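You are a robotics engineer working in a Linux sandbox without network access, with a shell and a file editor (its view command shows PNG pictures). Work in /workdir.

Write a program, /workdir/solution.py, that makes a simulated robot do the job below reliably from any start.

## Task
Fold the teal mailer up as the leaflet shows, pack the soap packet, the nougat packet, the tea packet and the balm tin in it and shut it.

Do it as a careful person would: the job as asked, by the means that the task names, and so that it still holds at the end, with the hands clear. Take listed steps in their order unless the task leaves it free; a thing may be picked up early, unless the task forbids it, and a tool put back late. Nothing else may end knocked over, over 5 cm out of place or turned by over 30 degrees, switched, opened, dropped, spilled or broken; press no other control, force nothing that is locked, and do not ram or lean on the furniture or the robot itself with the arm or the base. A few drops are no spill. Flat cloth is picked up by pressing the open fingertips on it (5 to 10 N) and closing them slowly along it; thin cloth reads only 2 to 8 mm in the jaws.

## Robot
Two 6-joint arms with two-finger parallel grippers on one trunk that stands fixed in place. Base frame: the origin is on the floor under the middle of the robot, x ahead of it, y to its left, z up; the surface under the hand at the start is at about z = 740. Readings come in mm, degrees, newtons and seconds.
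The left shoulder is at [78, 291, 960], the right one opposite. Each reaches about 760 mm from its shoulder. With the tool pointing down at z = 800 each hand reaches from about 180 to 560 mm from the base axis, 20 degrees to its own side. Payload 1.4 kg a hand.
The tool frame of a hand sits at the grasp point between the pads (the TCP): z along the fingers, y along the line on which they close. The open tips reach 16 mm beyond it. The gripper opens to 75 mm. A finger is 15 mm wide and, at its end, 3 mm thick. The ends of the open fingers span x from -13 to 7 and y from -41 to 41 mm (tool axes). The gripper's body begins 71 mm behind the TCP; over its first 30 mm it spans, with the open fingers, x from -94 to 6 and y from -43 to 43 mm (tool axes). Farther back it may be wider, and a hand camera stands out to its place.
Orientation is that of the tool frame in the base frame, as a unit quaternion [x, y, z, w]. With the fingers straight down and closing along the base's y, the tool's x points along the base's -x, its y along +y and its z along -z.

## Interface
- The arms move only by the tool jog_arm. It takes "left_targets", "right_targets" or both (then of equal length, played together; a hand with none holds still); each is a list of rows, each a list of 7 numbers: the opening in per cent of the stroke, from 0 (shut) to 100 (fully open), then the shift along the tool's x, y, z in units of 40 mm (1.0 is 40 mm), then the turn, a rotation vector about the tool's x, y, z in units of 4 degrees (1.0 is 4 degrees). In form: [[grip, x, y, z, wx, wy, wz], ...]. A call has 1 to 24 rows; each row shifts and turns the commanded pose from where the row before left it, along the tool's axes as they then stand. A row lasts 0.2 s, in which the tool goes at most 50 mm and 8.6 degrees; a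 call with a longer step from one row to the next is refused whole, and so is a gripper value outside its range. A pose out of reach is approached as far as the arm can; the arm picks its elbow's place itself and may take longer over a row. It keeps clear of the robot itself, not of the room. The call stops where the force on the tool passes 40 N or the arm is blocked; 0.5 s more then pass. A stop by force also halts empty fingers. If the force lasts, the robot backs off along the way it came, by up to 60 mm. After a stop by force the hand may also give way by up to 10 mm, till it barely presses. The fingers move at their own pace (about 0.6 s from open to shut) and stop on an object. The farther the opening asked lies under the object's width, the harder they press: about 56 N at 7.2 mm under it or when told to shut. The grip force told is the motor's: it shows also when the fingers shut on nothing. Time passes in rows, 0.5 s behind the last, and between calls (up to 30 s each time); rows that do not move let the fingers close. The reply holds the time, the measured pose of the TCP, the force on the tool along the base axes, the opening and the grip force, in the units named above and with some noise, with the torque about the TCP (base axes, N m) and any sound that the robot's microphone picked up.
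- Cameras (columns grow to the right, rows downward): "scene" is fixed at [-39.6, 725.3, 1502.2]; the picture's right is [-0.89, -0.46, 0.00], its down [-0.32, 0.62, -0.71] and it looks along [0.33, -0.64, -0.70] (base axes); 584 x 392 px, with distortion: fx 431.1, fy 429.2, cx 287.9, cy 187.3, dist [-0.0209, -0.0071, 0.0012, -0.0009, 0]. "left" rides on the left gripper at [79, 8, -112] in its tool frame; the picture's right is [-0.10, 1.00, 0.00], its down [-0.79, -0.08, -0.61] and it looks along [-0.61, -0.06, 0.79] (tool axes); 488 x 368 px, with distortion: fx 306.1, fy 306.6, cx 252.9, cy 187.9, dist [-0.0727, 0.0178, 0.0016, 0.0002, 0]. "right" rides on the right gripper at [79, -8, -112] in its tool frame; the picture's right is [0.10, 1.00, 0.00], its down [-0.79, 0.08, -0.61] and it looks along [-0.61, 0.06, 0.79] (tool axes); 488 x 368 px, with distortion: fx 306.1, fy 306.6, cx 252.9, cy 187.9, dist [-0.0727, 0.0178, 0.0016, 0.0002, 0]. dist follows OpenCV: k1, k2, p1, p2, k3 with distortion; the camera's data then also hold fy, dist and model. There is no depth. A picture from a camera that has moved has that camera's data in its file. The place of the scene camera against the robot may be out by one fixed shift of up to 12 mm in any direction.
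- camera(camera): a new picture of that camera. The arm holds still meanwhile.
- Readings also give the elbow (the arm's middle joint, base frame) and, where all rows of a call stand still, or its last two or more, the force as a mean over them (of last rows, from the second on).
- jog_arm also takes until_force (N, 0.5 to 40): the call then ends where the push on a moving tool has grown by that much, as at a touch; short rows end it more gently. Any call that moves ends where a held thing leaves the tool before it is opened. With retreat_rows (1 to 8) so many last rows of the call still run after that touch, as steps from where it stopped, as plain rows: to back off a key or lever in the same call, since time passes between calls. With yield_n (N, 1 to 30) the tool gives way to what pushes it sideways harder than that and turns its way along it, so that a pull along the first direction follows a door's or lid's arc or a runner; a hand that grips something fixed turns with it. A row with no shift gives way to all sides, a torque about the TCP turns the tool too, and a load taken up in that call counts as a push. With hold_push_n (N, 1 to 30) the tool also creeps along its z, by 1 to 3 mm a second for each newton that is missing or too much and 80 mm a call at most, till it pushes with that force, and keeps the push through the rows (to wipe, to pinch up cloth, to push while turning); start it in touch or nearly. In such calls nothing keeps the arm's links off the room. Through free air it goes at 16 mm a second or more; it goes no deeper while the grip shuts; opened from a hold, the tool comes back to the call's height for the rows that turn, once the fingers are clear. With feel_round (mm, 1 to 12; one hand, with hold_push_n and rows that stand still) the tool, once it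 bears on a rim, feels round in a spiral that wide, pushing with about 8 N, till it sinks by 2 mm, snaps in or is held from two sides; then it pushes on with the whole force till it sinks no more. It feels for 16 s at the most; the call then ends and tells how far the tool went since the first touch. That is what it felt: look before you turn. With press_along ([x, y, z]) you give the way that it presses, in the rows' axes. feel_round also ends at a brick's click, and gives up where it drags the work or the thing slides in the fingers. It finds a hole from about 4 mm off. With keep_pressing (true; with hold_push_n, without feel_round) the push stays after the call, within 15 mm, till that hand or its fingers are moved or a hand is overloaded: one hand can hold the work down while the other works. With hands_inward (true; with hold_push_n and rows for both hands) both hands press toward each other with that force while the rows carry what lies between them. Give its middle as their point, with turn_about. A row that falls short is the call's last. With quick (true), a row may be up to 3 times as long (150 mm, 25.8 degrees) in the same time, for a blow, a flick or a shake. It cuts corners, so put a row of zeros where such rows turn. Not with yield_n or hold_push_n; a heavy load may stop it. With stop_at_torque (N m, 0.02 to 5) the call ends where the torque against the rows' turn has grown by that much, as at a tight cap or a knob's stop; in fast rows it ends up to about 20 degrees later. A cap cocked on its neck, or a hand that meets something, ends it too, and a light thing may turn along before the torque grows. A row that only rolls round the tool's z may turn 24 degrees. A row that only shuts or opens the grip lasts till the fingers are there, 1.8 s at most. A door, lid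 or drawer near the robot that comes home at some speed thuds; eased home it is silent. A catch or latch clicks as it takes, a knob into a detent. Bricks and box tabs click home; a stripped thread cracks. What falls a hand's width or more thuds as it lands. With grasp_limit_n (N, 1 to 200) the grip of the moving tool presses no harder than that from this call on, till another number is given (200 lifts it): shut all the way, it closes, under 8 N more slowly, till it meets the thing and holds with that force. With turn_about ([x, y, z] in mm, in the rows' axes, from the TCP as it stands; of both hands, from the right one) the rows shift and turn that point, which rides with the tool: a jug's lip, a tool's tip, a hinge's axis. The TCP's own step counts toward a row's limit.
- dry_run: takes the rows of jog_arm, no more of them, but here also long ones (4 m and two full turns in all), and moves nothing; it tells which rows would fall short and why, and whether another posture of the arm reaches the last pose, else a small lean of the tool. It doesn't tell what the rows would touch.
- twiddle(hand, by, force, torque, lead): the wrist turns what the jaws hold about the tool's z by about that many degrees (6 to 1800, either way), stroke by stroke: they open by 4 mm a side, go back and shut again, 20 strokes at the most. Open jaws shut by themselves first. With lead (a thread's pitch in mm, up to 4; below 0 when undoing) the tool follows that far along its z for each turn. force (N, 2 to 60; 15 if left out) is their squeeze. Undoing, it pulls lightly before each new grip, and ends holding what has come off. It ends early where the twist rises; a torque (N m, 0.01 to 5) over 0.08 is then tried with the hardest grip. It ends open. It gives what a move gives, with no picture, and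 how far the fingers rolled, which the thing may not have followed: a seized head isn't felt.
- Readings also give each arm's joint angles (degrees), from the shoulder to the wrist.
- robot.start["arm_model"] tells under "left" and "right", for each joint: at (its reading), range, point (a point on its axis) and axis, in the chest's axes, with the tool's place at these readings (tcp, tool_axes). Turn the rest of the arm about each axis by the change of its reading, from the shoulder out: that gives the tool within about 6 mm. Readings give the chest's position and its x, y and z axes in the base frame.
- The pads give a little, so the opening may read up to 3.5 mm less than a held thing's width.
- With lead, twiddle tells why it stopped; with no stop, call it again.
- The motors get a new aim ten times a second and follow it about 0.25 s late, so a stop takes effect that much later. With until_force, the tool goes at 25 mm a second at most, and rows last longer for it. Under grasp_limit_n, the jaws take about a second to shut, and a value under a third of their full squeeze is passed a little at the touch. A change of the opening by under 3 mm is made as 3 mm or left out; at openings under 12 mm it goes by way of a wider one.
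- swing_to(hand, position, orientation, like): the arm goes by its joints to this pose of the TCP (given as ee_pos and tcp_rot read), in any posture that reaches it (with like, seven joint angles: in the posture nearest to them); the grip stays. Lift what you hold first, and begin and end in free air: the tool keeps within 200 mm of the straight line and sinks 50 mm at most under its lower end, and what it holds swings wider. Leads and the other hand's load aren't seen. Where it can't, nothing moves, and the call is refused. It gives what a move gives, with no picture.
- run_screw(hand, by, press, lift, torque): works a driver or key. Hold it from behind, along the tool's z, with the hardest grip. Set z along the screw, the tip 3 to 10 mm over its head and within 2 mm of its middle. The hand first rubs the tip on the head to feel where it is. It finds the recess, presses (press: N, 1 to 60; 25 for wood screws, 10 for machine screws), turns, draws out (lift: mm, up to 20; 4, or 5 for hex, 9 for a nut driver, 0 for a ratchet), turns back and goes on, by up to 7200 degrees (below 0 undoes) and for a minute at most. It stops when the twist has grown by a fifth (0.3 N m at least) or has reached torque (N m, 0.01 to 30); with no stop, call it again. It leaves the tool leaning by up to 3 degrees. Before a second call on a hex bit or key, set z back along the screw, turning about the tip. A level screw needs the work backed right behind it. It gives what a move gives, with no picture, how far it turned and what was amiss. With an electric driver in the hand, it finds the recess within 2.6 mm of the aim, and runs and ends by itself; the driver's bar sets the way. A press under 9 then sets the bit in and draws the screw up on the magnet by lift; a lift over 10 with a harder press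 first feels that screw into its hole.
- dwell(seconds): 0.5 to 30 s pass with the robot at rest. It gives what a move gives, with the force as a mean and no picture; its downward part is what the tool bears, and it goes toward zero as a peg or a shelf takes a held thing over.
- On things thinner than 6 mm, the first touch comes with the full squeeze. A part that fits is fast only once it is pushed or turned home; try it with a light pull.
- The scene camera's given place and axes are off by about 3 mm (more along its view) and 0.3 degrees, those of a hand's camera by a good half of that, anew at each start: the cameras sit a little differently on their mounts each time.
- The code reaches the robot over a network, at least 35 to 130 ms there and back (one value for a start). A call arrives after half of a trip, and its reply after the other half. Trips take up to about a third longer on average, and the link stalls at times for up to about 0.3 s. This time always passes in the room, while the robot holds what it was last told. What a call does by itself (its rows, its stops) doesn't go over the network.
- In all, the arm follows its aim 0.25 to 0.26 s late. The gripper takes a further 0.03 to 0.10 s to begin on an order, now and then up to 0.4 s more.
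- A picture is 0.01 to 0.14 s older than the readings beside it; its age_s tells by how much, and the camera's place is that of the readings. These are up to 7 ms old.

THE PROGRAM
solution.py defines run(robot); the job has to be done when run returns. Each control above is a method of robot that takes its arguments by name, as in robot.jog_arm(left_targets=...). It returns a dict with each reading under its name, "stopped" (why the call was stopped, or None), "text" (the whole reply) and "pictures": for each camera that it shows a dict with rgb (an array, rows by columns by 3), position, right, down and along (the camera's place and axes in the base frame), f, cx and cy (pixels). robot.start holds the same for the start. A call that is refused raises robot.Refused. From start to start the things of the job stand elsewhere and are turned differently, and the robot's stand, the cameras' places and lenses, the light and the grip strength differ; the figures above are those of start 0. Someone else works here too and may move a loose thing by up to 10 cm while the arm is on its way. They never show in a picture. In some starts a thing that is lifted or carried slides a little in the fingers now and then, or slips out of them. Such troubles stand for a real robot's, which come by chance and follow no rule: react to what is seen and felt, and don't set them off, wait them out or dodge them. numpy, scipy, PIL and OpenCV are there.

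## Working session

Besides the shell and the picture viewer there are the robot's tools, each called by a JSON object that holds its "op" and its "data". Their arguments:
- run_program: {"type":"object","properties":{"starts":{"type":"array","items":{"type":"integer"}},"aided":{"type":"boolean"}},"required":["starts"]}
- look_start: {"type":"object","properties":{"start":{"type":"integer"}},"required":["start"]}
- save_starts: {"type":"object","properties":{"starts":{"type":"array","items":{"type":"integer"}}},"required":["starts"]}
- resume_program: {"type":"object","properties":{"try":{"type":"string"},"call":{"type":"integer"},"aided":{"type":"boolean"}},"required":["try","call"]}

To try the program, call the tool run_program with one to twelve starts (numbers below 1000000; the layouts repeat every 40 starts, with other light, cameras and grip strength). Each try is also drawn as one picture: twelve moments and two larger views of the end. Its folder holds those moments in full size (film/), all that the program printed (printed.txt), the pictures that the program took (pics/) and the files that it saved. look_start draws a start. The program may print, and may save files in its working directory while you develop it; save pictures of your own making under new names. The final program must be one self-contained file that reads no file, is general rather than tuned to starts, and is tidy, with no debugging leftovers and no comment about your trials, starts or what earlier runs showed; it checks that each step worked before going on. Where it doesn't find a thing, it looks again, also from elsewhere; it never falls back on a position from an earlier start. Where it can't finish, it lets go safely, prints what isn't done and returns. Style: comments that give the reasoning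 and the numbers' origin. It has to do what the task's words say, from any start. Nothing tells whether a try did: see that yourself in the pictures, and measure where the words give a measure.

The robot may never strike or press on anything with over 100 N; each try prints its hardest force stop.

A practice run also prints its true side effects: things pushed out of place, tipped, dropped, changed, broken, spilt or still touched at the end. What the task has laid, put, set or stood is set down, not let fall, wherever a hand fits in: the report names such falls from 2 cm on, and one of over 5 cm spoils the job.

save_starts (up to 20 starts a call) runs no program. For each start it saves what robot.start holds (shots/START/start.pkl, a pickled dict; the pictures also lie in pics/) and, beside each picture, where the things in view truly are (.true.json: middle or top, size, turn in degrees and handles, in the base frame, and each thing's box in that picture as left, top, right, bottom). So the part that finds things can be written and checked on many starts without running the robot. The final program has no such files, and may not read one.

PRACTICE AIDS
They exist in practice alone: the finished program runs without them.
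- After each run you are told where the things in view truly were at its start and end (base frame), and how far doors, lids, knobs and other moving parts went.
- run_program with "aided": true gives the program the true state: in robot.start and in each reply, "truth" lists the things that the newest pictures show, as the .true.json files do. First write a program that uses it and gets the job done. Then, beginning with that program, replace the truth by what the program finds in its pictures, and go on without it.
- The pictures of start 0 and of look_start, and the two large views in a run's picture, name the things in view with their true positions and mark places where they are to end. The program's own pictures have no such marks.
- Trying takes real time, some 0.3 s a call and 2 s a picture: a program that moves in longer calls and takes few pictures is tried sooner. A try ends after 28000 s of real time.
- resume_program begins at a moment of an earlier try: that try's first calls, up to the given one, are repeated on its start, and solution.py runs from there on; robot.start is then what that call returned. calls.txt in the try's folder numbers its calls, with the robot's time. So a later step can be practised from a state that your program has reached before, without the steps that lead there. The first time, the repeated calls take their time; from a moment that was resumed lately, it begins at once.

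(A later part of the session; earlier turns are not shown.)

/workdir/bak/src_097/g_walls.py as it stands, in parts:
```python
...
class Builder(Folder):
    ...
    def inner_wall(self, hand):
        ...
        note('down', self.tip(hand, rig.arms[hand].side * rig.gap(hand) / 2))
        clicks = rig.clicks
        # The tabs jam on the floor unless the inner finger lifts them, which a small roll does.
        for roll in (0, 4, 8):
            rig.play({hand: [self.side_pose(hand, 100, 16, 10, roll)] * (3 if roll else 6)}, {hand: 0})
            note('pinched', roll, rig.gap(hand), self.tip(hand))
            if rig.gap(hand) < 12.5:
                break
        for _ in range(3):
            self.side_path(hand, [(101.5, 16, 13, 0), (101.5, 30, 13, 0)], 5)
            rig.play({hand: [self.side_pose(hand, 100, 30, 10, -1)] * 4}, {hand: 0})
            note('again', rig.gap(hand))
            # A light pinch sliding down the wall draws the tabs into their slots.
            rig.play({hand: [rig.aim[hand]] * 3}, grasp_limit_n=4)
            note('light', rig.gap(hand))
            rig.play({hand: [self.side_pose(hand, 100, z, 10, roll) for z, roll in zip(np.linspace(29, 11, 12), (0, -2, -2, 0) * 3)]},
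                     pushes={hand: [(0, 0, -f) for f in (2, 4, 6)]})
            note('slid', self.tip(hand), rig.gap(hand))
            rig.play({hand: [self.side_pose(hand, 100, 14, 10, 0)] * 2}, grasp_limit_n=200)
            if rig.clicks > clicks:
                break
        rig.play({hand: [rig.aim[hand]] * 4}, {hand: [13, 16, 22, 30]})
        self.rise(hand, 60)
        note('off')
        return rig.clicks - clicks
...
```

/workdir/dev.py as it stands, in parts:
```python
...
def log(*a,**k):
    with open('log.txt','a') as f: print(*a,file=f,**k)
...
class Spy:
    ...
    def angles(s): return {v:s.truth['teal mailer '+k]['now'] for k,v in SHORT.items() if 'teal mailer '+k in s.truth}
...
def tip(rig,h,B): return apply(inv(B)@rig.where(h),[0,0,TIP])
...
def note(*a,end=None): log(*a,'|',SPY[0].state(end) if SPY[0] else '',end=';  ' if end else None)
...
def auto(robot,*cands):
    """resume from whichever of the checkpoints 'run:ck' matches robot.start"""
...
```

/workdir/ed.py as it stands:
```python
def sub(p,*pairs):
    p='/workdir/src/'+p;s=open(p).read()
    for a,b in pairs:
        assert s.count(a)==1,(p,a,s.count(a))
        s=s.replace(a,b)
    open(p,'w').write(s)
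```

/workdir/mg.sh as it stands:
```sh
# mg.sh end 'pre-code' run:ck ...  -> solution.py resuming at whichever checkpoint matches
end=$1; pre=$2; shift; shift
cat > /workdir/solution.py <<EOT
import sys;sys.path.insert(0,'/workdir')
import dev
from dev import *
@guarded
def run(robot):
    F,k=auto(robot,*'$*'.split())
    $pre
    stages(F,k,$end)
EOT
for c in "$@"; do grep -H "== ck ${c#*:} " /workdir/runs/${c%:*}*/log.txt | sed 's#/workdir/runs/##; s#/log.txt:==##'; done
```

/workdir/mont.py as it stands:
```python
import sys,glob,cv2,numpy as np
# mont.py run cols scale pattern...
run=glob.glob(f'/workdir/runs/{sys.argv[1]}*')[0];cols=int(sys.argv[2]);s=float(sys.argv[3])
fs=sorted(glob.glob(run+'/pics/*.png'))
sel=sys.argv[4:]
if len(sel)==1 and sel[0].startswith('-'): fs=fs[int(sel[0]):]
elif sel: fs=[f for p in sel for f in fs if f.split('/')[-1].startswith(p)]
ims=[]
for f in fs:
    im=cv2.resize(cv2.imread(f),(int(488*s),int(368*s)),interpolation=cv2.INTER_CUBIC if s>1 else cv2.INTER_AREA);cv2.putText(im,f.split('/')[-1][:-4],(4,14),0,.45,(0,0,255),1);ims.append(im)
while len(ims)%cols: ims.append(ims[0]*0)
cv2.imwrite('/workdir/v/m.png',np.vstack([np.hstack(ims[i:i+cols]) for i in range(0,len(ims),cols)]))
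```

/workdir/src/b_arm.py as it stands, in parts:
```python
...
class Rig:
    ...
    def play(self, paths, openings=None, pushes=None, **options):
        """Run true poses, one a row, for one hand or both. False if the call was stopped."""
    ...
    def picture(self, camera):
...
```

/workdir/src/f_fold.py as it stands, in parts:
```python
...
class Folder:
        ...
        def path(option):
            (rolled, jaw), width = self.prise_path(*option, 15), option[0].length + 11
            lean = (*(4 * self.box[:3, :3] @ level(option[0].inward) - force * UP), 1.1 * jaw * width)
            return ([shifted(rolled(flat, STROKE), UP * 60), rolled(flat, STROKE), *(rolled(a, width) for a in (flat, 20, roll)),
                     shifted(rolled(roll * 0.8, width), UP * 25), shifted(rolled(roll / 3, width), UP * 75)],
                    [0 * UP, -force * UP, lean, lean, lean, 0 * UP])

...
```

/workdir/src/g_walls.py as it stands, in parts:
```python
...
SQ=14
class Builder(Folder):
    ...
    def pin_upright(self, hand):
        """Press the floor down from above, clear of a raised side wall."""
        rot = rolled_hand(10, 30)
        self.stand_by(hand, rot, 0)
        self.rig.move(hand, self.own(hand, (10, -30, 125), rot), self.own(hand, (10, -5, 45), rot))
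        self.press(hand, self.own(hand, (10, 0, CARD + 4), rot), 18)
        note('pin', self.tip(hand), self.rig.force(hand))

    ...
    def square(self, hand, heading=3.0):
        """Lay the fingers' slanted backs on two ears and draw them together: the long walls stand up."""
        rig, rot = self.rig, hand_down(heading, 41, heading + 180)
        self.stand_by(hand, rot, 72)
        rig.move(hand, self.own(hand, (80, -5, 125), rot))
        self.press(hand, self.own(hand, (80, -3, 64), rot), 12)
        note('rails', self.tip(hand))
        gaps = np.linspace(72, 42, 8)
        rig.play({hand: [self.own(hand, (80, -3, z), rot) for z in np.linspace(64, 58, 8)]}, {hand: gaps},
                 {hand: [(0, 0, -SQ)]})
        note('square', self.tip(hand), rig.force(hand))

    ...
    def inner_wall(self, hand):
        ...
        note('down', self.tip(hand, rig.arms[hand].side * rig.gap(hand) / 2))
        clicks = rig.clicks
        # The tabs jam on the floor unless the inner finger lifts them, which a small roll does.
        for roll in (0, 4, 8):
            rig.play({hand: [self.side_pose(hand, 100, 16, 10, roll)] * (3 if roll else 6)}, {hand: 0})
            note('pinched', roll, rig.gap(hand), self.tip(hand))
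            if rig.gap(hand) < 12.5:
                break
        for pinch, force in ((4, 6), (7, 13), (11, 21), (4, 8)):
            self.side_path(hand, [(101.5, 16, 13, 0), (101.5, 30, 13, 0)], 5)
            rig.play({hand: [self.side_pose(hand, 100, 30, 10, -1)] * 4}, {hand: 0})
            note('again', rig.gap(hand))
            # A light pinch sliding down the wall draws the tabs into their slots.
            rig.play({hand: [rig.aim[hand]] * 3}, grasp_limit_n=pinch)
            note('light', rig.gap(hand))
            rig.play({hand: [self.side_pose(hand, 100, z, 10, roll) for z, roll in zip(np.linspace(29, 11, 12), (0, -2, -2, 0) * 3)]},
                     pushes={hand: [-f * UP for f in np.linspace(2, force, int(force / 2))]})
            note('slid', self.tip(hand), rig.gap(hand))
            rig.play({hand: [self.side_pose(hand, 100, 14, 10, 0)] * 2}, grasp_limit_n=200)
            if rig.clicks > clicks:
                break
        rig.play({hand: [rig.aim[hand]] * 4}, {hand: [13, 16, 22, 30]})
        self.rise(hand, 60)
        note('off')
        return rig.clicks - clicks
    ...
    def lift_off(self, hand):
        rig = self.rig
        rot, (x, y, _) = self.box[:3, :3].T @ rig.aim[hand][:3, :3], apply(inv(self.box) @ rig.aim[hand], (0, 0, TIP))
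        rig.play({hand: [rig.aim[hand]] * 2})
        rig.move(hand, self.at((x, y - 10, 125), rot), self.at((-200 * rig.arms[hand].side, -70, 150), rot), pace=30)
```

{"op": "resume_program", "data": {"try": "097_start4", "call": 562, "aided": true}}

```text
start 4: the program ran to its end; ended at 1615 s after 460 calls; force stops 0; side effects: none; picture: runs/102_start4/film.png
truly, at the start (base frame, mm): teal mailer middle [462.0, -21.0, 741.0], turned -52.0 degrees; soap packet middle [653.0, 287.0, 751.0], turned 80.0 degrees; teal mailer inside top [466.0, -18.0, 743.0], turned -52.0 degrees; nougat packet middle [416.0, 253.0, 750.0], turned -124.0 degrees; tea packet middle [339.0, -196.0, 751.0], turned 57.0 degrees; balm tin middle [375.0, -375.0, 751.0], turned -1.0 degrees; teal mailer left inner wall middle [345.0, 131.0, 741.0], turned to 0.0 degrees (shut 90.0, open 0.0); teal mailer left wall top middle [365.0, 106.0, 741.0], turned to 0.0 degrees (shut 90.0, open 0.0); teal mailer left outer wall middle [385.0, 80.0, 741.0], turned to -0.0 degrees (shut 90.0, open 0.0); teal mailer front wall middle [395.0, -73.0, 741.0], turned to 0.0 degrees (shut 90.0, open 0.0); teal mailer right front ear middle [469.0, -167.0, 741.0], turned to -0.0 degrees (shut 90.0, open 0.0); teal mailer left back ear middle [456.0, 126.0, 741.0], turned to 0.0 degrees (shut 90.0, open 0.0); teal mailer left front ear middle [323.0, 23.0, 741.0], turned to -0.0 degrees (shut 90.0, open 0.0); teal mailer left lid wing middle [531.0, 169.0, 741.0], turned to 0.0 degrees (shut 90.0, open 0.0); teal mailer right outer wall middle [540.0, -122.0, 741.0], turned to -0.0 degrees (shut 90.0, open 0.0); teal mailer right wall top middle [560.0, -147.0, 741.0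], turned to 0.0 degrees (shut 90.0, open 0.0)
truly, at the end (base frame, mm): teal mailer middle [440.0, -92.0, 741.0], turned -93.0 degrees; soap packet middle [386.0, 470.0, 751.0], turned 119.0 degrees; teal mailer inside top [444.0, -92.0, 743.0], turned -93.0 degrees; tea packet middle [505.0, -461.0, 751.0], turned 69.0 degrees; balm tin middle [386.0, -464.0, 751.0], turned 0.0 degrees; teal mailer right inner wall middle [434.0, -204.0, 806.0], turned to 74.3 degrees (shut 90.0, open 0.0); teal mailer right front ear middle [397.0, -190.0, 773.0], turned to 78.1 degrees (shut 90.0, open 0.0); teal mailer tuck flap middle [531.0, -97.0, 931.0], turned to 11.6 degrees (shut 90.0, open 0.0); teal mailer right wall top middle [433.0, -229.0, 789.0], turned to 28.5 degrees (shut 90.0, open 0.0); teal mailer right lid wing middle [511.0, -204.0, 854.0], turned to 7.5 degrees (shut 90.0, open 0.0); teal mailer front wall middle [379.0, -89.0, 770.0], turned to 79.3 degrees (shut 90.0, open 0.0); teal mailer right outer wall middle [434.0, -209.0, 764.0], turned to 49.5 degrees (shut 90.0, open 0.0); teal mailer lid middle [520.0, -97.0, 852.0], turned to -0.6 degrees (shut 90.0, open 0.0); teal mailer right back ear middle [473.0, -195.0, 773.0], turned to 77.0 degrees (shut 90.0, open 0.0); teal mailer left front ear middle [396.0, 28.0, 771.0], turned to 24.7 degrees (shut 90.0, open 0.0); teal mailer left inner wall middle [451.0, 96.0, 761.0], turned to 16.4 degrees (shut 90.0, open 0.0)
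truly, parts that move: teal mailer left inner wall turns from 90 (shut) to 0 (open) degrees: 0 at the start, 0 to 50.2 on the way, 16.4 at the end; teal mailer left wall top turns from 90 (shut) to 0 (open) degrees: 0 at the start, -1.7 to 8 on the way, -0.8 at the end; teal mailer left outer wall turns from 90 (shut) to 0 (open) degrees: -0 at the start, -0.1 to 81.3 on the way, 3.9 at the end; teal mailer front wall turns from 90 (shut) to 0 (open) degrees: 0 at the start, 0 to 140.8 on the way, 79.3 at the end; teal mailer right front ear turns from 90 (shut) to 0 (open) degrees: -0 at the start, -12.4 to 134.8 on the way, 78.1 at the end; teal mailer left back ear turns from 90 (shut) to 0 (open) degrees: 0 at the start, -1.1 to 130 on the way, 60.8 at the end; teal mailer left front ear turns from 90 (shut) to 0 (open) degrees: -0 at the start, -12.4 to 135.3 on the way, 24.7 at the end; teal mailer left lid wing turns from 90 (shut) to 0 (open) degrees: 0 at the start, 0 to 0.1 on the way, 0.1 at the end
```

```bash
cd /workdir; cat > K.sh <<'E'
# lock-stage digest of the newest run
f=$(ls -d runs/${1:-$(ls runs | tail -1)}*|tail -1)/log.txt
grep -E "^(square|down|pinched|slid|seat|SEE|TROUBLE|==|dev)|heard|off" $f | grep -v "^off | #[0-9]* $" | cut -c1-140 | head -${2:-24}
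E
sh K.sh
```

```text
square [-95.4   0.1  48.6] [-0.3  2.5 13.9] | #572 F=79 B=83 lfe=74 lbe=70 lo=16 lt=0 li=21 y=8
off | #582 lfe=72 lbe=68 rt=40 ri=16 y=6
down [100.  -10.9  13.6] | #597 rfe=91 rbe=90 ro=90 rt=65 ri=95
pinched 0 8.4 [98.2 -8.6 18.7] | #598 lfe=70 lo=18 rt=67 ri=113 tilt=2
slid [100.9 -14.4  12. ] 9.3 | #602 lfe=68 lbe=63 lo=16 x=457 tilt=0
slid [101.6 -20.2   1.4] 9.5 | #607 y=1 tilt=0
slid [106.5 -25.9  -1.8] 9.3 | #612 lfe=67 rt=69 x=453 yaw=-93 tilt=0
slid [104.8 -20.7   3.6] 9.8 | #617 lfe=63 lbe=55 lo=9 tilt=0
off | #620 lo=12 ro=87 rt=53 ri=94 y=-7 tilt=12
seat [82.5  0.6 52.7] | #623 lfe=53 rfe=86 lbe=44 rbe=87 lo=4 ro=61 rt=34 ri=85 rw=-3 x=455 y=-10 tilt=0
SEE [448. -13.] -92.1 err -7 -3 -0.2 lfe~76 rfe~90 lt~2 li~20 ro~66 rt~98 ri~100 0.94 | #638 T=11 lfe=63 rfe=82 ro=51 rt=39 ri=67
square [-87.8 -12.3  47.6] [ 1.5  0.1 15.1] | #645 F=92 lfe=60 rfe=88 lo=1 ro=49
down [ 96.3 -11.6  13.8] | #684 lfe=55 rbe=89 lo=2 ro=89 rt=51 ri=109 x=459 y=-6
pinched 0 8.2 [92.5 -8.  18.2] | #685 lfe=50 rfe=90 lbe=58 rt=57 ri=123 y=-10 yaw=-91
slid [ 96.  -14.7  10.8] 9.2 | #689 lfe=48 rt=61 ri=119 tilt=0
slid [ 97.2 -19.3   4.2] 9.2 | #694 lfe=42 lbe=51 x=453 tilt=0
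slid [103.9 -24.7  -1.5] 9.5 | #699 lfe=38 lbe=38 lo=2 rt=67 ri=113 x=449 tilt=0
slid [103.8 -22.2   3.2] 9.8 | #704 lfe=32 lbe=35 lo=2 rt=66 x=447 y=-22 yaw=-95 tilt=0
off | #707 lo=8 ro=87 rt=51 ri=94 x=444 y=-29 yaw=-90 tilt=10
seat [77.7 -0.1 58.9] | #710 rfe=80 lbe=42 rbe=80 lo=0 ro=53 rt=32 ri=82 x=442 tilt=0
SEE [442. -40.] -90.9 err -2 -6 1.3 F~61 lfe~76 rfe~90 rbe~90 li~20 ro~52 rt~107 ri~90 0.89 | #725 F=77 lfe=53 rfe=78 rbe=76 ro=52 rt=36 ri=
square [-99.7  -5.3  33.4] [-0.2  2.5 12.4] | #732 F=91 B=91 lfe=35 rfe=87 lbe=36 rbe=87 lo=2
down [96.   6.7 36. ] | #755 lfe=24 rfe=93 lbe=53 rbe=93 ro=91 rt=26 ri=110 x=455 y=-37 yaw=-85
pinched 0 26.2 [83.7  9.7 39.2] | #756 rfe=90 rbe=89 ro=90 rt=28 ri=113 x=457
```

```bash
cd /workdir; python - <<'E'
from ed import sub
sub('g_walls.py',
('''        for pinch, force in ((4, 6), (7, 13), (11, 21), (4, 8)):
''','''        for _ in range(3):
'''),
('''grasp_limit_n=pinch)''','''grasp_limit_n=4)'''),
('''pushes={hand: [-f * UP for f in np.linspace(2, force, int(force / 2))]})''','''pushes={hand: [(0, 0, -f) for f in (2, 4, 6)]})'''))
E
cat > solution.py <<'E'
import sys;sys.path.insert(0,'/workdir')
import dev
from dev import *
@guarded
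def run(robot):
    F,k=auto(robot,'097_start4:9');rig=F.rig
    F.pin_upright(RIGHT)
    for f in (14,20,26):
        dev.SQ=f;F.square(LEFT);log(rig.robot.angles());rig.picture('scene');rig.picture(LEFT)
        F.lift_off(LEFT);note('up')
    for f in (14,):
        dev.SQ=f;F.square(LEFT)
        for g in (20,26,32):
            rig.play({LEFT:[rig.aim[LEFT]]*4},pushes={LEFT:[-g*UP]});note('more',g,F.tip(LEFT))
E
```

```text
(no output)
```

{"op": "resume_program", "data": {"try": "097_start4", "call": 562, "aided": true}}

```text
start 4: the program ran to its end; ended at 932 s after 34 calls; force stops 0; side effects: welcome mailer is still touched; welcome mailer left front ear is still touched; picture: runs/103_start4/film.png
truly, at the start (base frame, mm): teal mailer middle [462.0, -21.0, 741.0], turned -52.0 degrees; soap packet middle [653.0, 287.0, 751.0], turned 80.0 degrees; teal mailer inside top [466.0, -18.0, 743.0], turned -52.0 degrees; nougat packet middle [416.0, 253.0, 750.0], turned -124.0 degrees; tea packet middle [339.0, -196.0, 751.0], turned 57.0 degrees; balm tin middle [375.0, -375.0, 751.0], turned -1.0 degrees; teal mailer left inner wall middle [345.0, 131.0, 741.0], turned to 0.0 degrees (shut 90.0, open 0.0); teal mailer left wall top middle [365.0, 106.0, 741.0], turned to 0.0 degrees (shut 90.0, open 0.0); teal mailer left outer wall middle [385.0, 80.0, 741.0], turned to -0.0 degrees (shut 90.0, open 0.0); teal mailer front wall middle [395.0, -73.0, 741.0], turned to 0.0 degrees (shut 90.0, open 0.0); teal mailer right front ear middle [469.0, -167.0, 741.0], turned to -0.0 degrees (shut 90.0, open 0.0); teal mailer left back ear middle [456.0, 126.0, 741.0], turned to 0.0 degrees (shut 90.0, open 0.0); teal mailer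 left front ear middle [323.0, 23.0, 741.0], turned to -0.0 degrees (shut 90.0, open 0.0); teal mailer left lid wing middle [531.0, 169.0, 741.0], turned to 0.0 degrees (shut 90.0, open 0.0); teal mailer right outer wall middle [540.0, -122.0, 741.0], turned to -0.0 degrees (shut 90.0, open 0.0); teal mailer right wall top middle [560.0, -147.0, 741.0], turned to 0.0 degrees (shut 90.0, open 0.0)
truly, at the end (base frame, mm): teal mailer middle [459.0, 11.0, 741.0], turned -91.0 degrees; teal mailer inside top [463.0, 11.0, 743.0], turned -91.0 degrees; tea packet middle [505.0, -461.0, 751.0], turned 69.0 degrees; balm tin middle [386.0, -464.0, 751.0], turned 0.0 degrees; teal mailer left front ear middle [427.0, 118.0, 768.0], turned to 61.8 degrees (shut 90.0, open 0.0); teal mailer front wall middle [404.0, 11.0, 770.0], turned to 92.4 degrees (shut 90.0, open 0.0); teal mailer left back ear middle [500.0, 115.0, 773.0], turned to 66.2 degrees (shut 90.0, open 0.0); teal mailer left outer wall middle [461.0, 138.0, 742.0], turned to 0.6 degrees (shut 90.0, open 0.0); teal mailer back wall middle [521.0, 10.0, 770.0], turned to 78.8 degrees (shut 90.0, open 0.0); teal mailer right front ear middle [428.0, -85.0, 768.0], turned to 87.6 degrees (shut 90.0, open 0.0); teal mailer left wall top middle [461.0, 171.0, 742.0], turned to -0.7 degrees (shut 90.0, open 0.0); teal mailer right back ear middle [496.0, -92.0, 773.0], turned to 72.8 degrees (shut 90.0, open 0.0); teal mailer left lid wing middle [540.0, 118.0, 853.0], turned to 0.1 degrees (shut 90.0, open 0.0); teal mailer right outer wall middle [458.0, -113.0, 756.0], turned to 29.8 degrees (shut 90.0, open 0.0); teal mailer left inner wall middle [461.0, 201.0, 751.0], turned to 18.0 degrees (shut 90.0,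 open 0.0); teal mailer lid middle [538.0, 10.0, 852.0], turned to -0.8 degrees (shut 90.0, open 0.0)
truly, parts that move: teal mailer left inner wall turns from 90 (shut) to 0 (open) degrees: 0 at the start, 0 to 29.8 on the way, 18 at the end; teal mailer left wall top turns from 90 (shut) to 0 (open) degrees: 0 at the start, -0.8 to 3.9 on the way, -0.7 at the end; teal mailer left outer wall turns from 90 (shut) to 0 (open) degrees: -0 at the start, -0 to 38.1 on the way, 0.6 at the end; teal mailer front wall turns from 90 (shut) to 0 (open) degrees: 0 at the start, 0 to 92.4 on the way, 92.4 at the end; teal mailer right front ear turns from 90 (shut) to 0 (open) degrees: -0 at the start, -0 to 87.7 on the way, 87.6 at the end; teal mailer left back ear turns from 90 (shut) to 0 (open) degrees: 0 at the start, 0 to 74.5 on the way, 66.2 at the end; teal mailer left front ear turns from 90 (shut) to 0 (open) degrees: -0 at the start, -0 to 78.3 on the way, 61.8 at the end; teal mailer left lid wing turns from 90 (shut) to 0 (open) degrees: 0 at the start, 0 to 0.1 on the way, 0.1 at the end
```

```bash
cd /workdir; grep -v "^{" runs/103*/log.txt | cut -c1-150; ls runs/103*/pics | grep png | tail -6 | tr '\n' ' '; python mont.py 103 2 1 -6
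```

```text
resumed 097_start4 9
pin [13.9 -8.9 -2.4] [ 0.3  0.6 16.9] | #565 F=75 B=71 lfe=78 rfe=78 lbe=74 rbe=73 lo=38 ro=37 ri=22 x=459 y=11 yaw=-91
rails [-91.9  -2.6  54.7] | #568 F=77 lfe=75 lo=14 lt=4 li=30
square [-96.   -0.4  47.4] [-0.2  2.4 13.4] | #569 F=81 B=83 lfe=73 lbe=69 lt=-0 li=20 ro=33
up | #573 B=79 lo=25
rails [-86.8  -5.5  53.2] | #576 lfe=72 lo=19 li=18
square [-89.7 -10.2  46.7] [ 1.7  0.6 20. ] | #577 F=92 lfe=68 rfe=88 lo=0 ro=32
up | #581 F=84 rfe=78 lo=13
rails [-88.   -6.8  52.3] | #584 
square [-90.8 -16.5  43.5] [ 1.1 -1.6 25.9] | #585 F=92 lfe=64 rfe=88 lbe=66 lo=1
up | #589 F=84 rfe=78 lo=12
rails [-87.3  -7.2  52.5] | #592 
square [-88.5 -13.2  48.2] [ 0.9  0.2 14.3] | #593 F=92 lfe=62 rfe=88 lo=1 ro=30
more 20 [-89.5 -13.5  46.9] | #594 
more 26 [-90.1 -15.9  44. ] | #595 
more 32 [-91.8 -17.5  38.5] | #596 
wall 71
626_scene.png 627_left.png 634_scene.png 635_left.png 642_scene.png 643_left.png 
```

```bash
cd /workdir; python - <<'E'
import cv2,numpy as np,glob
f=sorted(glob.glob('runs/103*/pics/*.png'))[-6:]
a=[cv2.imread(x) for x in f]
print([x.shape for x in a])
cv2.imwrite('v/m.png',np.hstack([cv2.resize(a[1],None,fx=1.2,fy=1.2),cv2.resize(a[3],None,fx=1.2,fy=1.2)]))
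E
```

```text
[(392, 584, 3), (368, 488, 3), (392, 584, 3), (368, 488, 3), (392, 584, 3), (368, 488, 3)]
```

View /workdir/v/m.png

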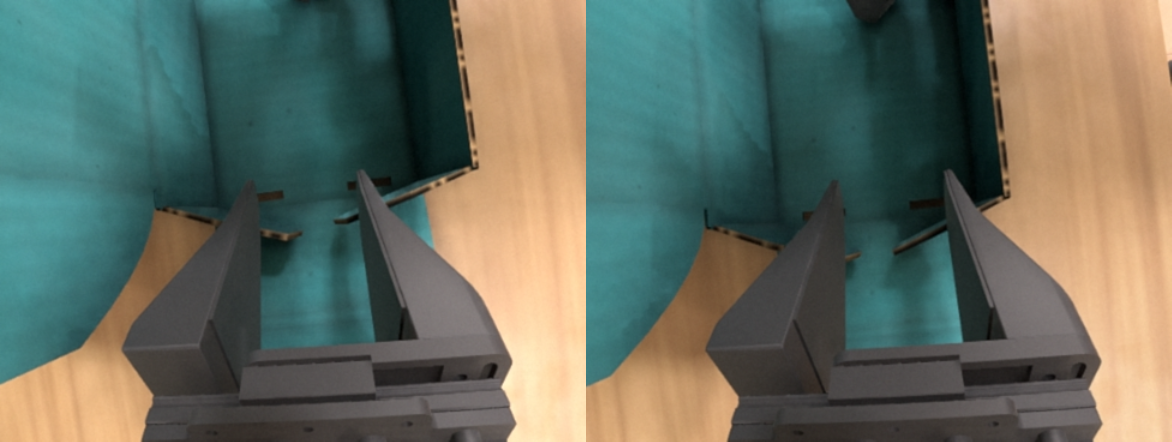

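```bash
cd /workdir; python - <<'E'
from ed import sub
sub('g_walls.py',('''(80, -3, 64), rot), 12)''','''(80, -3, 64), rot), SQ - 2)'''))
E
sh mg.sh 10 "dev.SQ=22" 097_start4:9
```

```text
097_start4 ck 9 at call 562 t=876
```

{"op": "resume_program", "data": {"try": "097_start4", "call": 562, "aided": true}}

```text
start 4: the program ran to its end; ended at 1100 s after 121 calls; force stops 0; side effects: none; picture: runs/104_start4/film.png
truly, at the start (base frame, mm): teal mailer middle [462.0, -21.0, 741.0], turned -52.0 degrees; soap packet middle [653.0, 287.0, 751.0], turned 80.0 degrees; teal mailer inside top [466.0, -18.0, 743.0], turned -52.0 degrees; nougat packet middle [416.0, 253.0, 750.0], turned -124.0 degrees; tea packet middle [339.0, -196.0, 751.0], turned 57.0 degrees; balm tin middle [375.0, -375.0, 751.0], turned -1.0 degrees; teal mailer left inner wall middle [345.0, 131.0, 741.0], turned to 0.0 degrees (shut 90.0, open 0.0); teal mailer left wall top middle [365.0, 106.0, 741.0], turned to 0.0 degrees (shut 90.0, open 0.0); teal mailer left outer wall middle [385.0, 80.0, 741.0], turned to -0.0 degrees (shut 90.0, open 0.0); teal mailer front wall middle [395.0, -73.0, 741.0], turned to 0.0 degrees (shut 90.0, open 0.0); teal mailer right front ear middle [469.0, -167.0, 741.0], turned to -0.0 degrees (shut 90.0, open 0.0); teal mailer left back ear middle [456.0, 126.0, 741.0], turned to 0.0 degrees (shut 90.0, open 0.0); teal mailer left front ear middle [323.0, 23.0, 741.0], turned to -0.0 degrees (shut 90.0, open 0.0); teal mailer left lid wing middle [531.0, 169.0, 741.0], turned to 0.0 degrees (shut 90.0, open 0.0); teal mailer right outer wall middle [540.0, -122.0, 741.0], turned to -0.0 degrees (shut 90.0, open 0.0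); teal mailer right wall top middle [560.0, -147.0, 741.0], turned to 0.0 degrees (shut 90.0, open 0.0)
truly, at the end (base frame, mm): teal mailer middle [460.0, 5.0, 741.0], turned -91.0 degrees; soap packet middle [386.0, 470.0, 751.0], turned 119.0 degrees; teal mailer inside top [464.0, 5.0, 743.0], turned -91.0 degrees; nougat packet middle [501.0, 469.0, 750.0], turned -158.0 degrees; balm tin middle [386.0, -464.0, 751.0], turned 0.0 degrees; teal mailer right lid wing middle [516.0, -105.0, 855.0], turned to 0.0 degrees (shut 90.0, open 0.0); teal mailer right wall top middle [457.0, -90.0, 799.0], turned to 93.7 degrees (shut 90.0, open 0.0); teal mailer left lid wing middle [521.0, 112.0, 855.0], turned to -0.7 degrees (shut 90.0, open 0.0); teal mailer left wall top middle [462.0, 100.0, 799.0], turned to 90.5 degrees (shut 90.0, open 0.0); teal mailer tuck flap middle [514.0, 4.0, 934.0], turned to 16.1 degrees (shut 90.0, open 0.0); teal mailer right outer wall middle [457.0, -94.0, 771.0], turned to 89.5 degrees (shut 90.0, open 0.0); teal mailer right inner wall middle [457.0, -86.0, 771.0], turned to 85.6 degrees (shut 90.0, open 0.0); teal mailer left outer wall middle [462.0, 103.0, 771.0], turned to 89.5 degrees (shut 90.0, open 0.0); teal mailer left inner wall middle [462.0, 96.0, 771.0], turned to 88.7 degrees (shut 90.0, open 0.0); teal mailer front wall middle [403.0, 6.0, 770.0], turned to 89.4 degrees (shut 90.0, open 0.0); teal mailer lid middle [518.0, 4.0, 854.0], turned to -1.1 degrees (shut 90.0, open 0.0)
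truly, parts that move: teal mailer left inner wall turns from 90 (shut) to 0 (open) degrees: 0 at the start, 0 to 107.3 on the way, 88.7 at the end; teal mailer left wall top turns from 90 (shut) to 0 (open) degrees: 0 at the start, 0 to 98.2 on the way, 90.5 at the end; teal mailer left outer wall turns from 90 (shut) to 0 (open) degrees: -0 at the start, -0 to 90.4 on the way, 89.5 at the end; teal mailer front wall turns from 90 (shut) to 0 (open) degrees: 0 at the start, 0 to 91 on the way, 89.4 at the end; teal mailer right front ear turns from 90 (shut) to 0 (open) degrees: -0 at the start, -0 to 89.8 on the way, 89.5 at the end; teal mailer left back ear turns from 90 (shut) to 0 (open) degrees: 0 at the start, 0 to 164 on the way, 89.5 at the end; teal mailer left front ear turns from 90 (shut) to 0 (open) degrees: -0 at the start, -0 to 136.2 on the way, 89.5 at the end; teal mailer left lid wing turns from 90 (shut) to 0 (open) degrees: 0 at the start, -0.7 to 0.1 on the way, -0.7 at the end
```

```bash
cd /workdir; sed -i 's/(square|/(rails|square|/' K.sh; sh K.sh
```

```text
rails [-93.6  -2.9  52.4] | #568 F=77 lfe=74 lbe=73 lo=15 lt=3 li=28
square [-98.3  -1.9  43.9] [ 0.2  2.3 20.5] | #569 F=90 B=86 lfe=69 rfe=83 lbe=66 lo=7 lt=1 li=22 ro=24
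off | #579 rbe=78 ro=32 rt=41 ri=16
down [99.5 -9.9 17. ] | #593 lfe=67 rfe=90 lbe=65 rbe=89 ro=89 rt=98 ri=60 y=9
pinched 0 8.5 [94.2 -8.8 19.9] | #594 rt=70 ri=110
   #598 heard: click, click
slid [ 95.5 -11.1  13.5] 9.3 | #598 rt=80 ri=100 tilt=0
off | #601 lfe=66
seat [80.7 -1.7 53. ] | #604 lfe=64 lbe=60 lo=4 rt=85 ri=94 y=7
SEE [453.   5.] -90.9 err -6 -2 0.2 lfe~76 lo~1 lt~3 li~20 ro~91 rt~101 ri~90 0.94 | #619 T=11
seat [80.8 -2.7 53.3] | #622 B=88 rt=89 ri=92
off | #629 lbe=95
off | #644 lo=34 lt=42 li=14
down [-98.9 -10.4  16.9] | #657 lfe=89 lbe=90 lo=89 lt=98 li=62
pinched 0 8.5 [-94.3  -9.1  19.7] | #658 lt=73 li=107 rt=95 ri=86 y=5
   #662 heard: click, click
slid [-94.6 -10.7  16.2] 9.5 | #662 lt=80
off | #665 li=99
seat [-80.6  -2.1  56. ] | #668 lt=91 li=90
SEE [453.   5.] -92.4 err -6 0 -1.0 T~23 lo~91 lt~91 li~90 ro~91 rt~110 ri~84 0.93 | #683 T=16
== ck 10 at call 683 t=1100
```

```bash
cd /workdir; for s in 0 14 13 2 9 11; do echo "--- $s"; grep -B4 -A1 "^TROUBLE" runs/097_start$s/log.txt | grep -v "^--" | cut -c1-165 | sed 's/; the commanded pose is now the measured one//' | head -14; done; grep -h "^inside" runs/097*/log.txt | cut -c1-110 | sed 's/ packet//g' | awk '!/: 0,.*: 0,.*: 0,.*: 0/'
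```

```text
--- 0
  see soap packet [447. 471.] err [-6.4  3.6] 0 [  97 4596] | #766 
  see soap packet [444. 468.] err [-9.4  1. ] -2 [  93 7221] | #770 
  grip 58 58.0 6.3 [ 0.5  0.8 -0.9] | #776 
   #778 stopped: stopped in row 1 (left hand): the held thing left the tool
TROUBLE an arm was stopped on its way | #780 
inside {'soap packet': 192, 'nougat packet': 1691, 'tea packet': 0, 'balm tin': 0} | #789 
--- 14
spot balm tin [ 396. -320.] | #61 
  see soap packet [465. 362.] err [-3.  2.] -1 [  88 4713] | #64 
aside soap packet 0 0 15 0 to [390. 470.] | #64 
  see soap packet None [  88 4713] | #67 
TROUBLE the soap packet has gone | #67 
  see soap packet [463. 459.] err [-2.  2.] -2 [  87 4694] | #75 
  see nougat packet [567. 469.] err [-7.8 -1.2] 2 [  94 3048] | #687 
  see nougat packet [568. 468.] err [-7.4 -2. ] 0 [  96 6107] | #691 
  grip 30 28.8 11.0 [-0.4  0.4 -0. ] | #698 
   #700 stopped: stopped in row 1 (left hand): the held thing left the tool
TROUBLE an arm was stopped on its way | #702 
inside {'soap packet': 0, 'nougat packet': 0, 'tea packet': 0, 'balm tin': 0} | #712 
--- 13
aside balm tin 0 0 30 0 to [ 375. -470.] | #64 
  see balm tin [ 624. -403.] err [-18.  -7.] 0 [  82 6168] | #67 
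  grip 45 43.7 10.4 [-2.4  0.3 -4. ] | #74 
   #76 stopped: stopped in row 4 (right hand): the held thing left the tool
TROUBLE an arm was stopped on its way | #78 
  see balm tin [ 570. -408.] err [-12.2  -5. ] 0 [  90 3169] | #88 
--- 2
aside balm tin 0 0 15 0 to [ 375. -470.] | #93 
  see balm tin [ 423. -374.] err [4. 8.] 0 [  90 4911] | #96 
  grip 45 44.3 6.4 [-0.1  0.9 -1.6] | #101 
   #102 stopped: stopped in row 3 (right hand): the held thing left the tool
TROUBLE a thing slipped from the jaws | #104 
  see balm tin [ 408. -366.] err [5.  7.4] 0 [  94 3275] | #113 
--- 9
SEE [458.  -3.] -91.9 err -2 -8 -0.7  0.72 | #745 
  see balm tin [ 482. -471.] err [-14. -13.] 0 [  91 3095] | #748 
  see balm tin [ 480. -467.] err [-16.  -9.] 0 [  89 5931] | #752 
  grip 45 0.0 0.0 [-0.  -1.4 -0.9] | #759 
TROUBLE the jaws missed the balm tin | #759 
inside {'soap packet': 1515, 'nougat packet': 1687, 'tea packet': 0, 'balm tin': 0} | #768 
--- 11
  see tea packet [ 304. -333.] err [-0.4 -1. ] 1 [  95 5131] | #64 
aside tea packet 180 0 0 0 to [ 375. -470.] | #64 
  see tea packet [ 304. -333.] err [ 0.  -1.4] 1 [  96 6751] | #67 
  grip 44 0.0 11.5 [ 1.8  1.  -1.2] | #71 
TROUBLE the jaws missed the tea packet | #71 
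  see tea packet [ 395. -362.] err [1. 0.] 0 [  92 3120] | #80 
inside {'soap': 9, 'nougat': 0, 'tea': 0, 'balm tin': 0} | #719 B=89 li=87
inside {'soap': 192, 'nougat': 1691, 'tea': 0, 'balm tin': 0} | #789 
inside {'soap': 128, 'nougat': 1537, 'tea': 1382, 'balm tin': 584} | #859 
inside {'soap': 1587, 'nougat': 1637, 'tea': 1420, 'balm tin': 660} | #896 
inside {'soap': 2, 'nougat': 0, 'tea': 0, 'balm tin': 0} | #676 B=89
inside {'soap': 1358, 'nougat': 1520, 'tea': 1258, 'balm tin': 556} | #816 
inside {'soap': 1400, 'nougat': 1355, 'tea': 1355, 'balm tin': 612} | #773 
inside {'soap': 3, 'nougat': 0, 'tea': 0, 'balm tin': 0} | #679 F=89 B=89
inside {'soap': 1469, 'nougat': 1436, 'tea': 1219, 'balm tin': 531} | #819 
inside {'soap': 1, 'nougat': 0, 'tea': 0, 'balm tin': 0} | #674 B=89
inside {'soap': 1682, 'nougat': 1588, 'tea': 1477, 'balm tin': 770} | #846 
inside {'soap': 1317, 'nougat': 1499, 'tea': 1076, 'balm tin': 531} | #817 
inside {'soap': 1550, 'nougat': 1509, 'tea': 1335, 'balm tin': 550} | #855 
inside {'soap': 12, 'nougat': 0, 'tea': 0, 'balm tin': 0} | #650 F=89
inside {'soap': 1404, 'nougat': 1349, 'tea': 1267, 'balm tin': 528} | #793 
inside {'soap': 1515, 'nougat': 1687, 'tea': 0, 'balm tin': 0} | #768 
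inside {'soap': 1353, 'nougat': 1492, 'tea': 1255, 'balm tin': 548} | #836 
```

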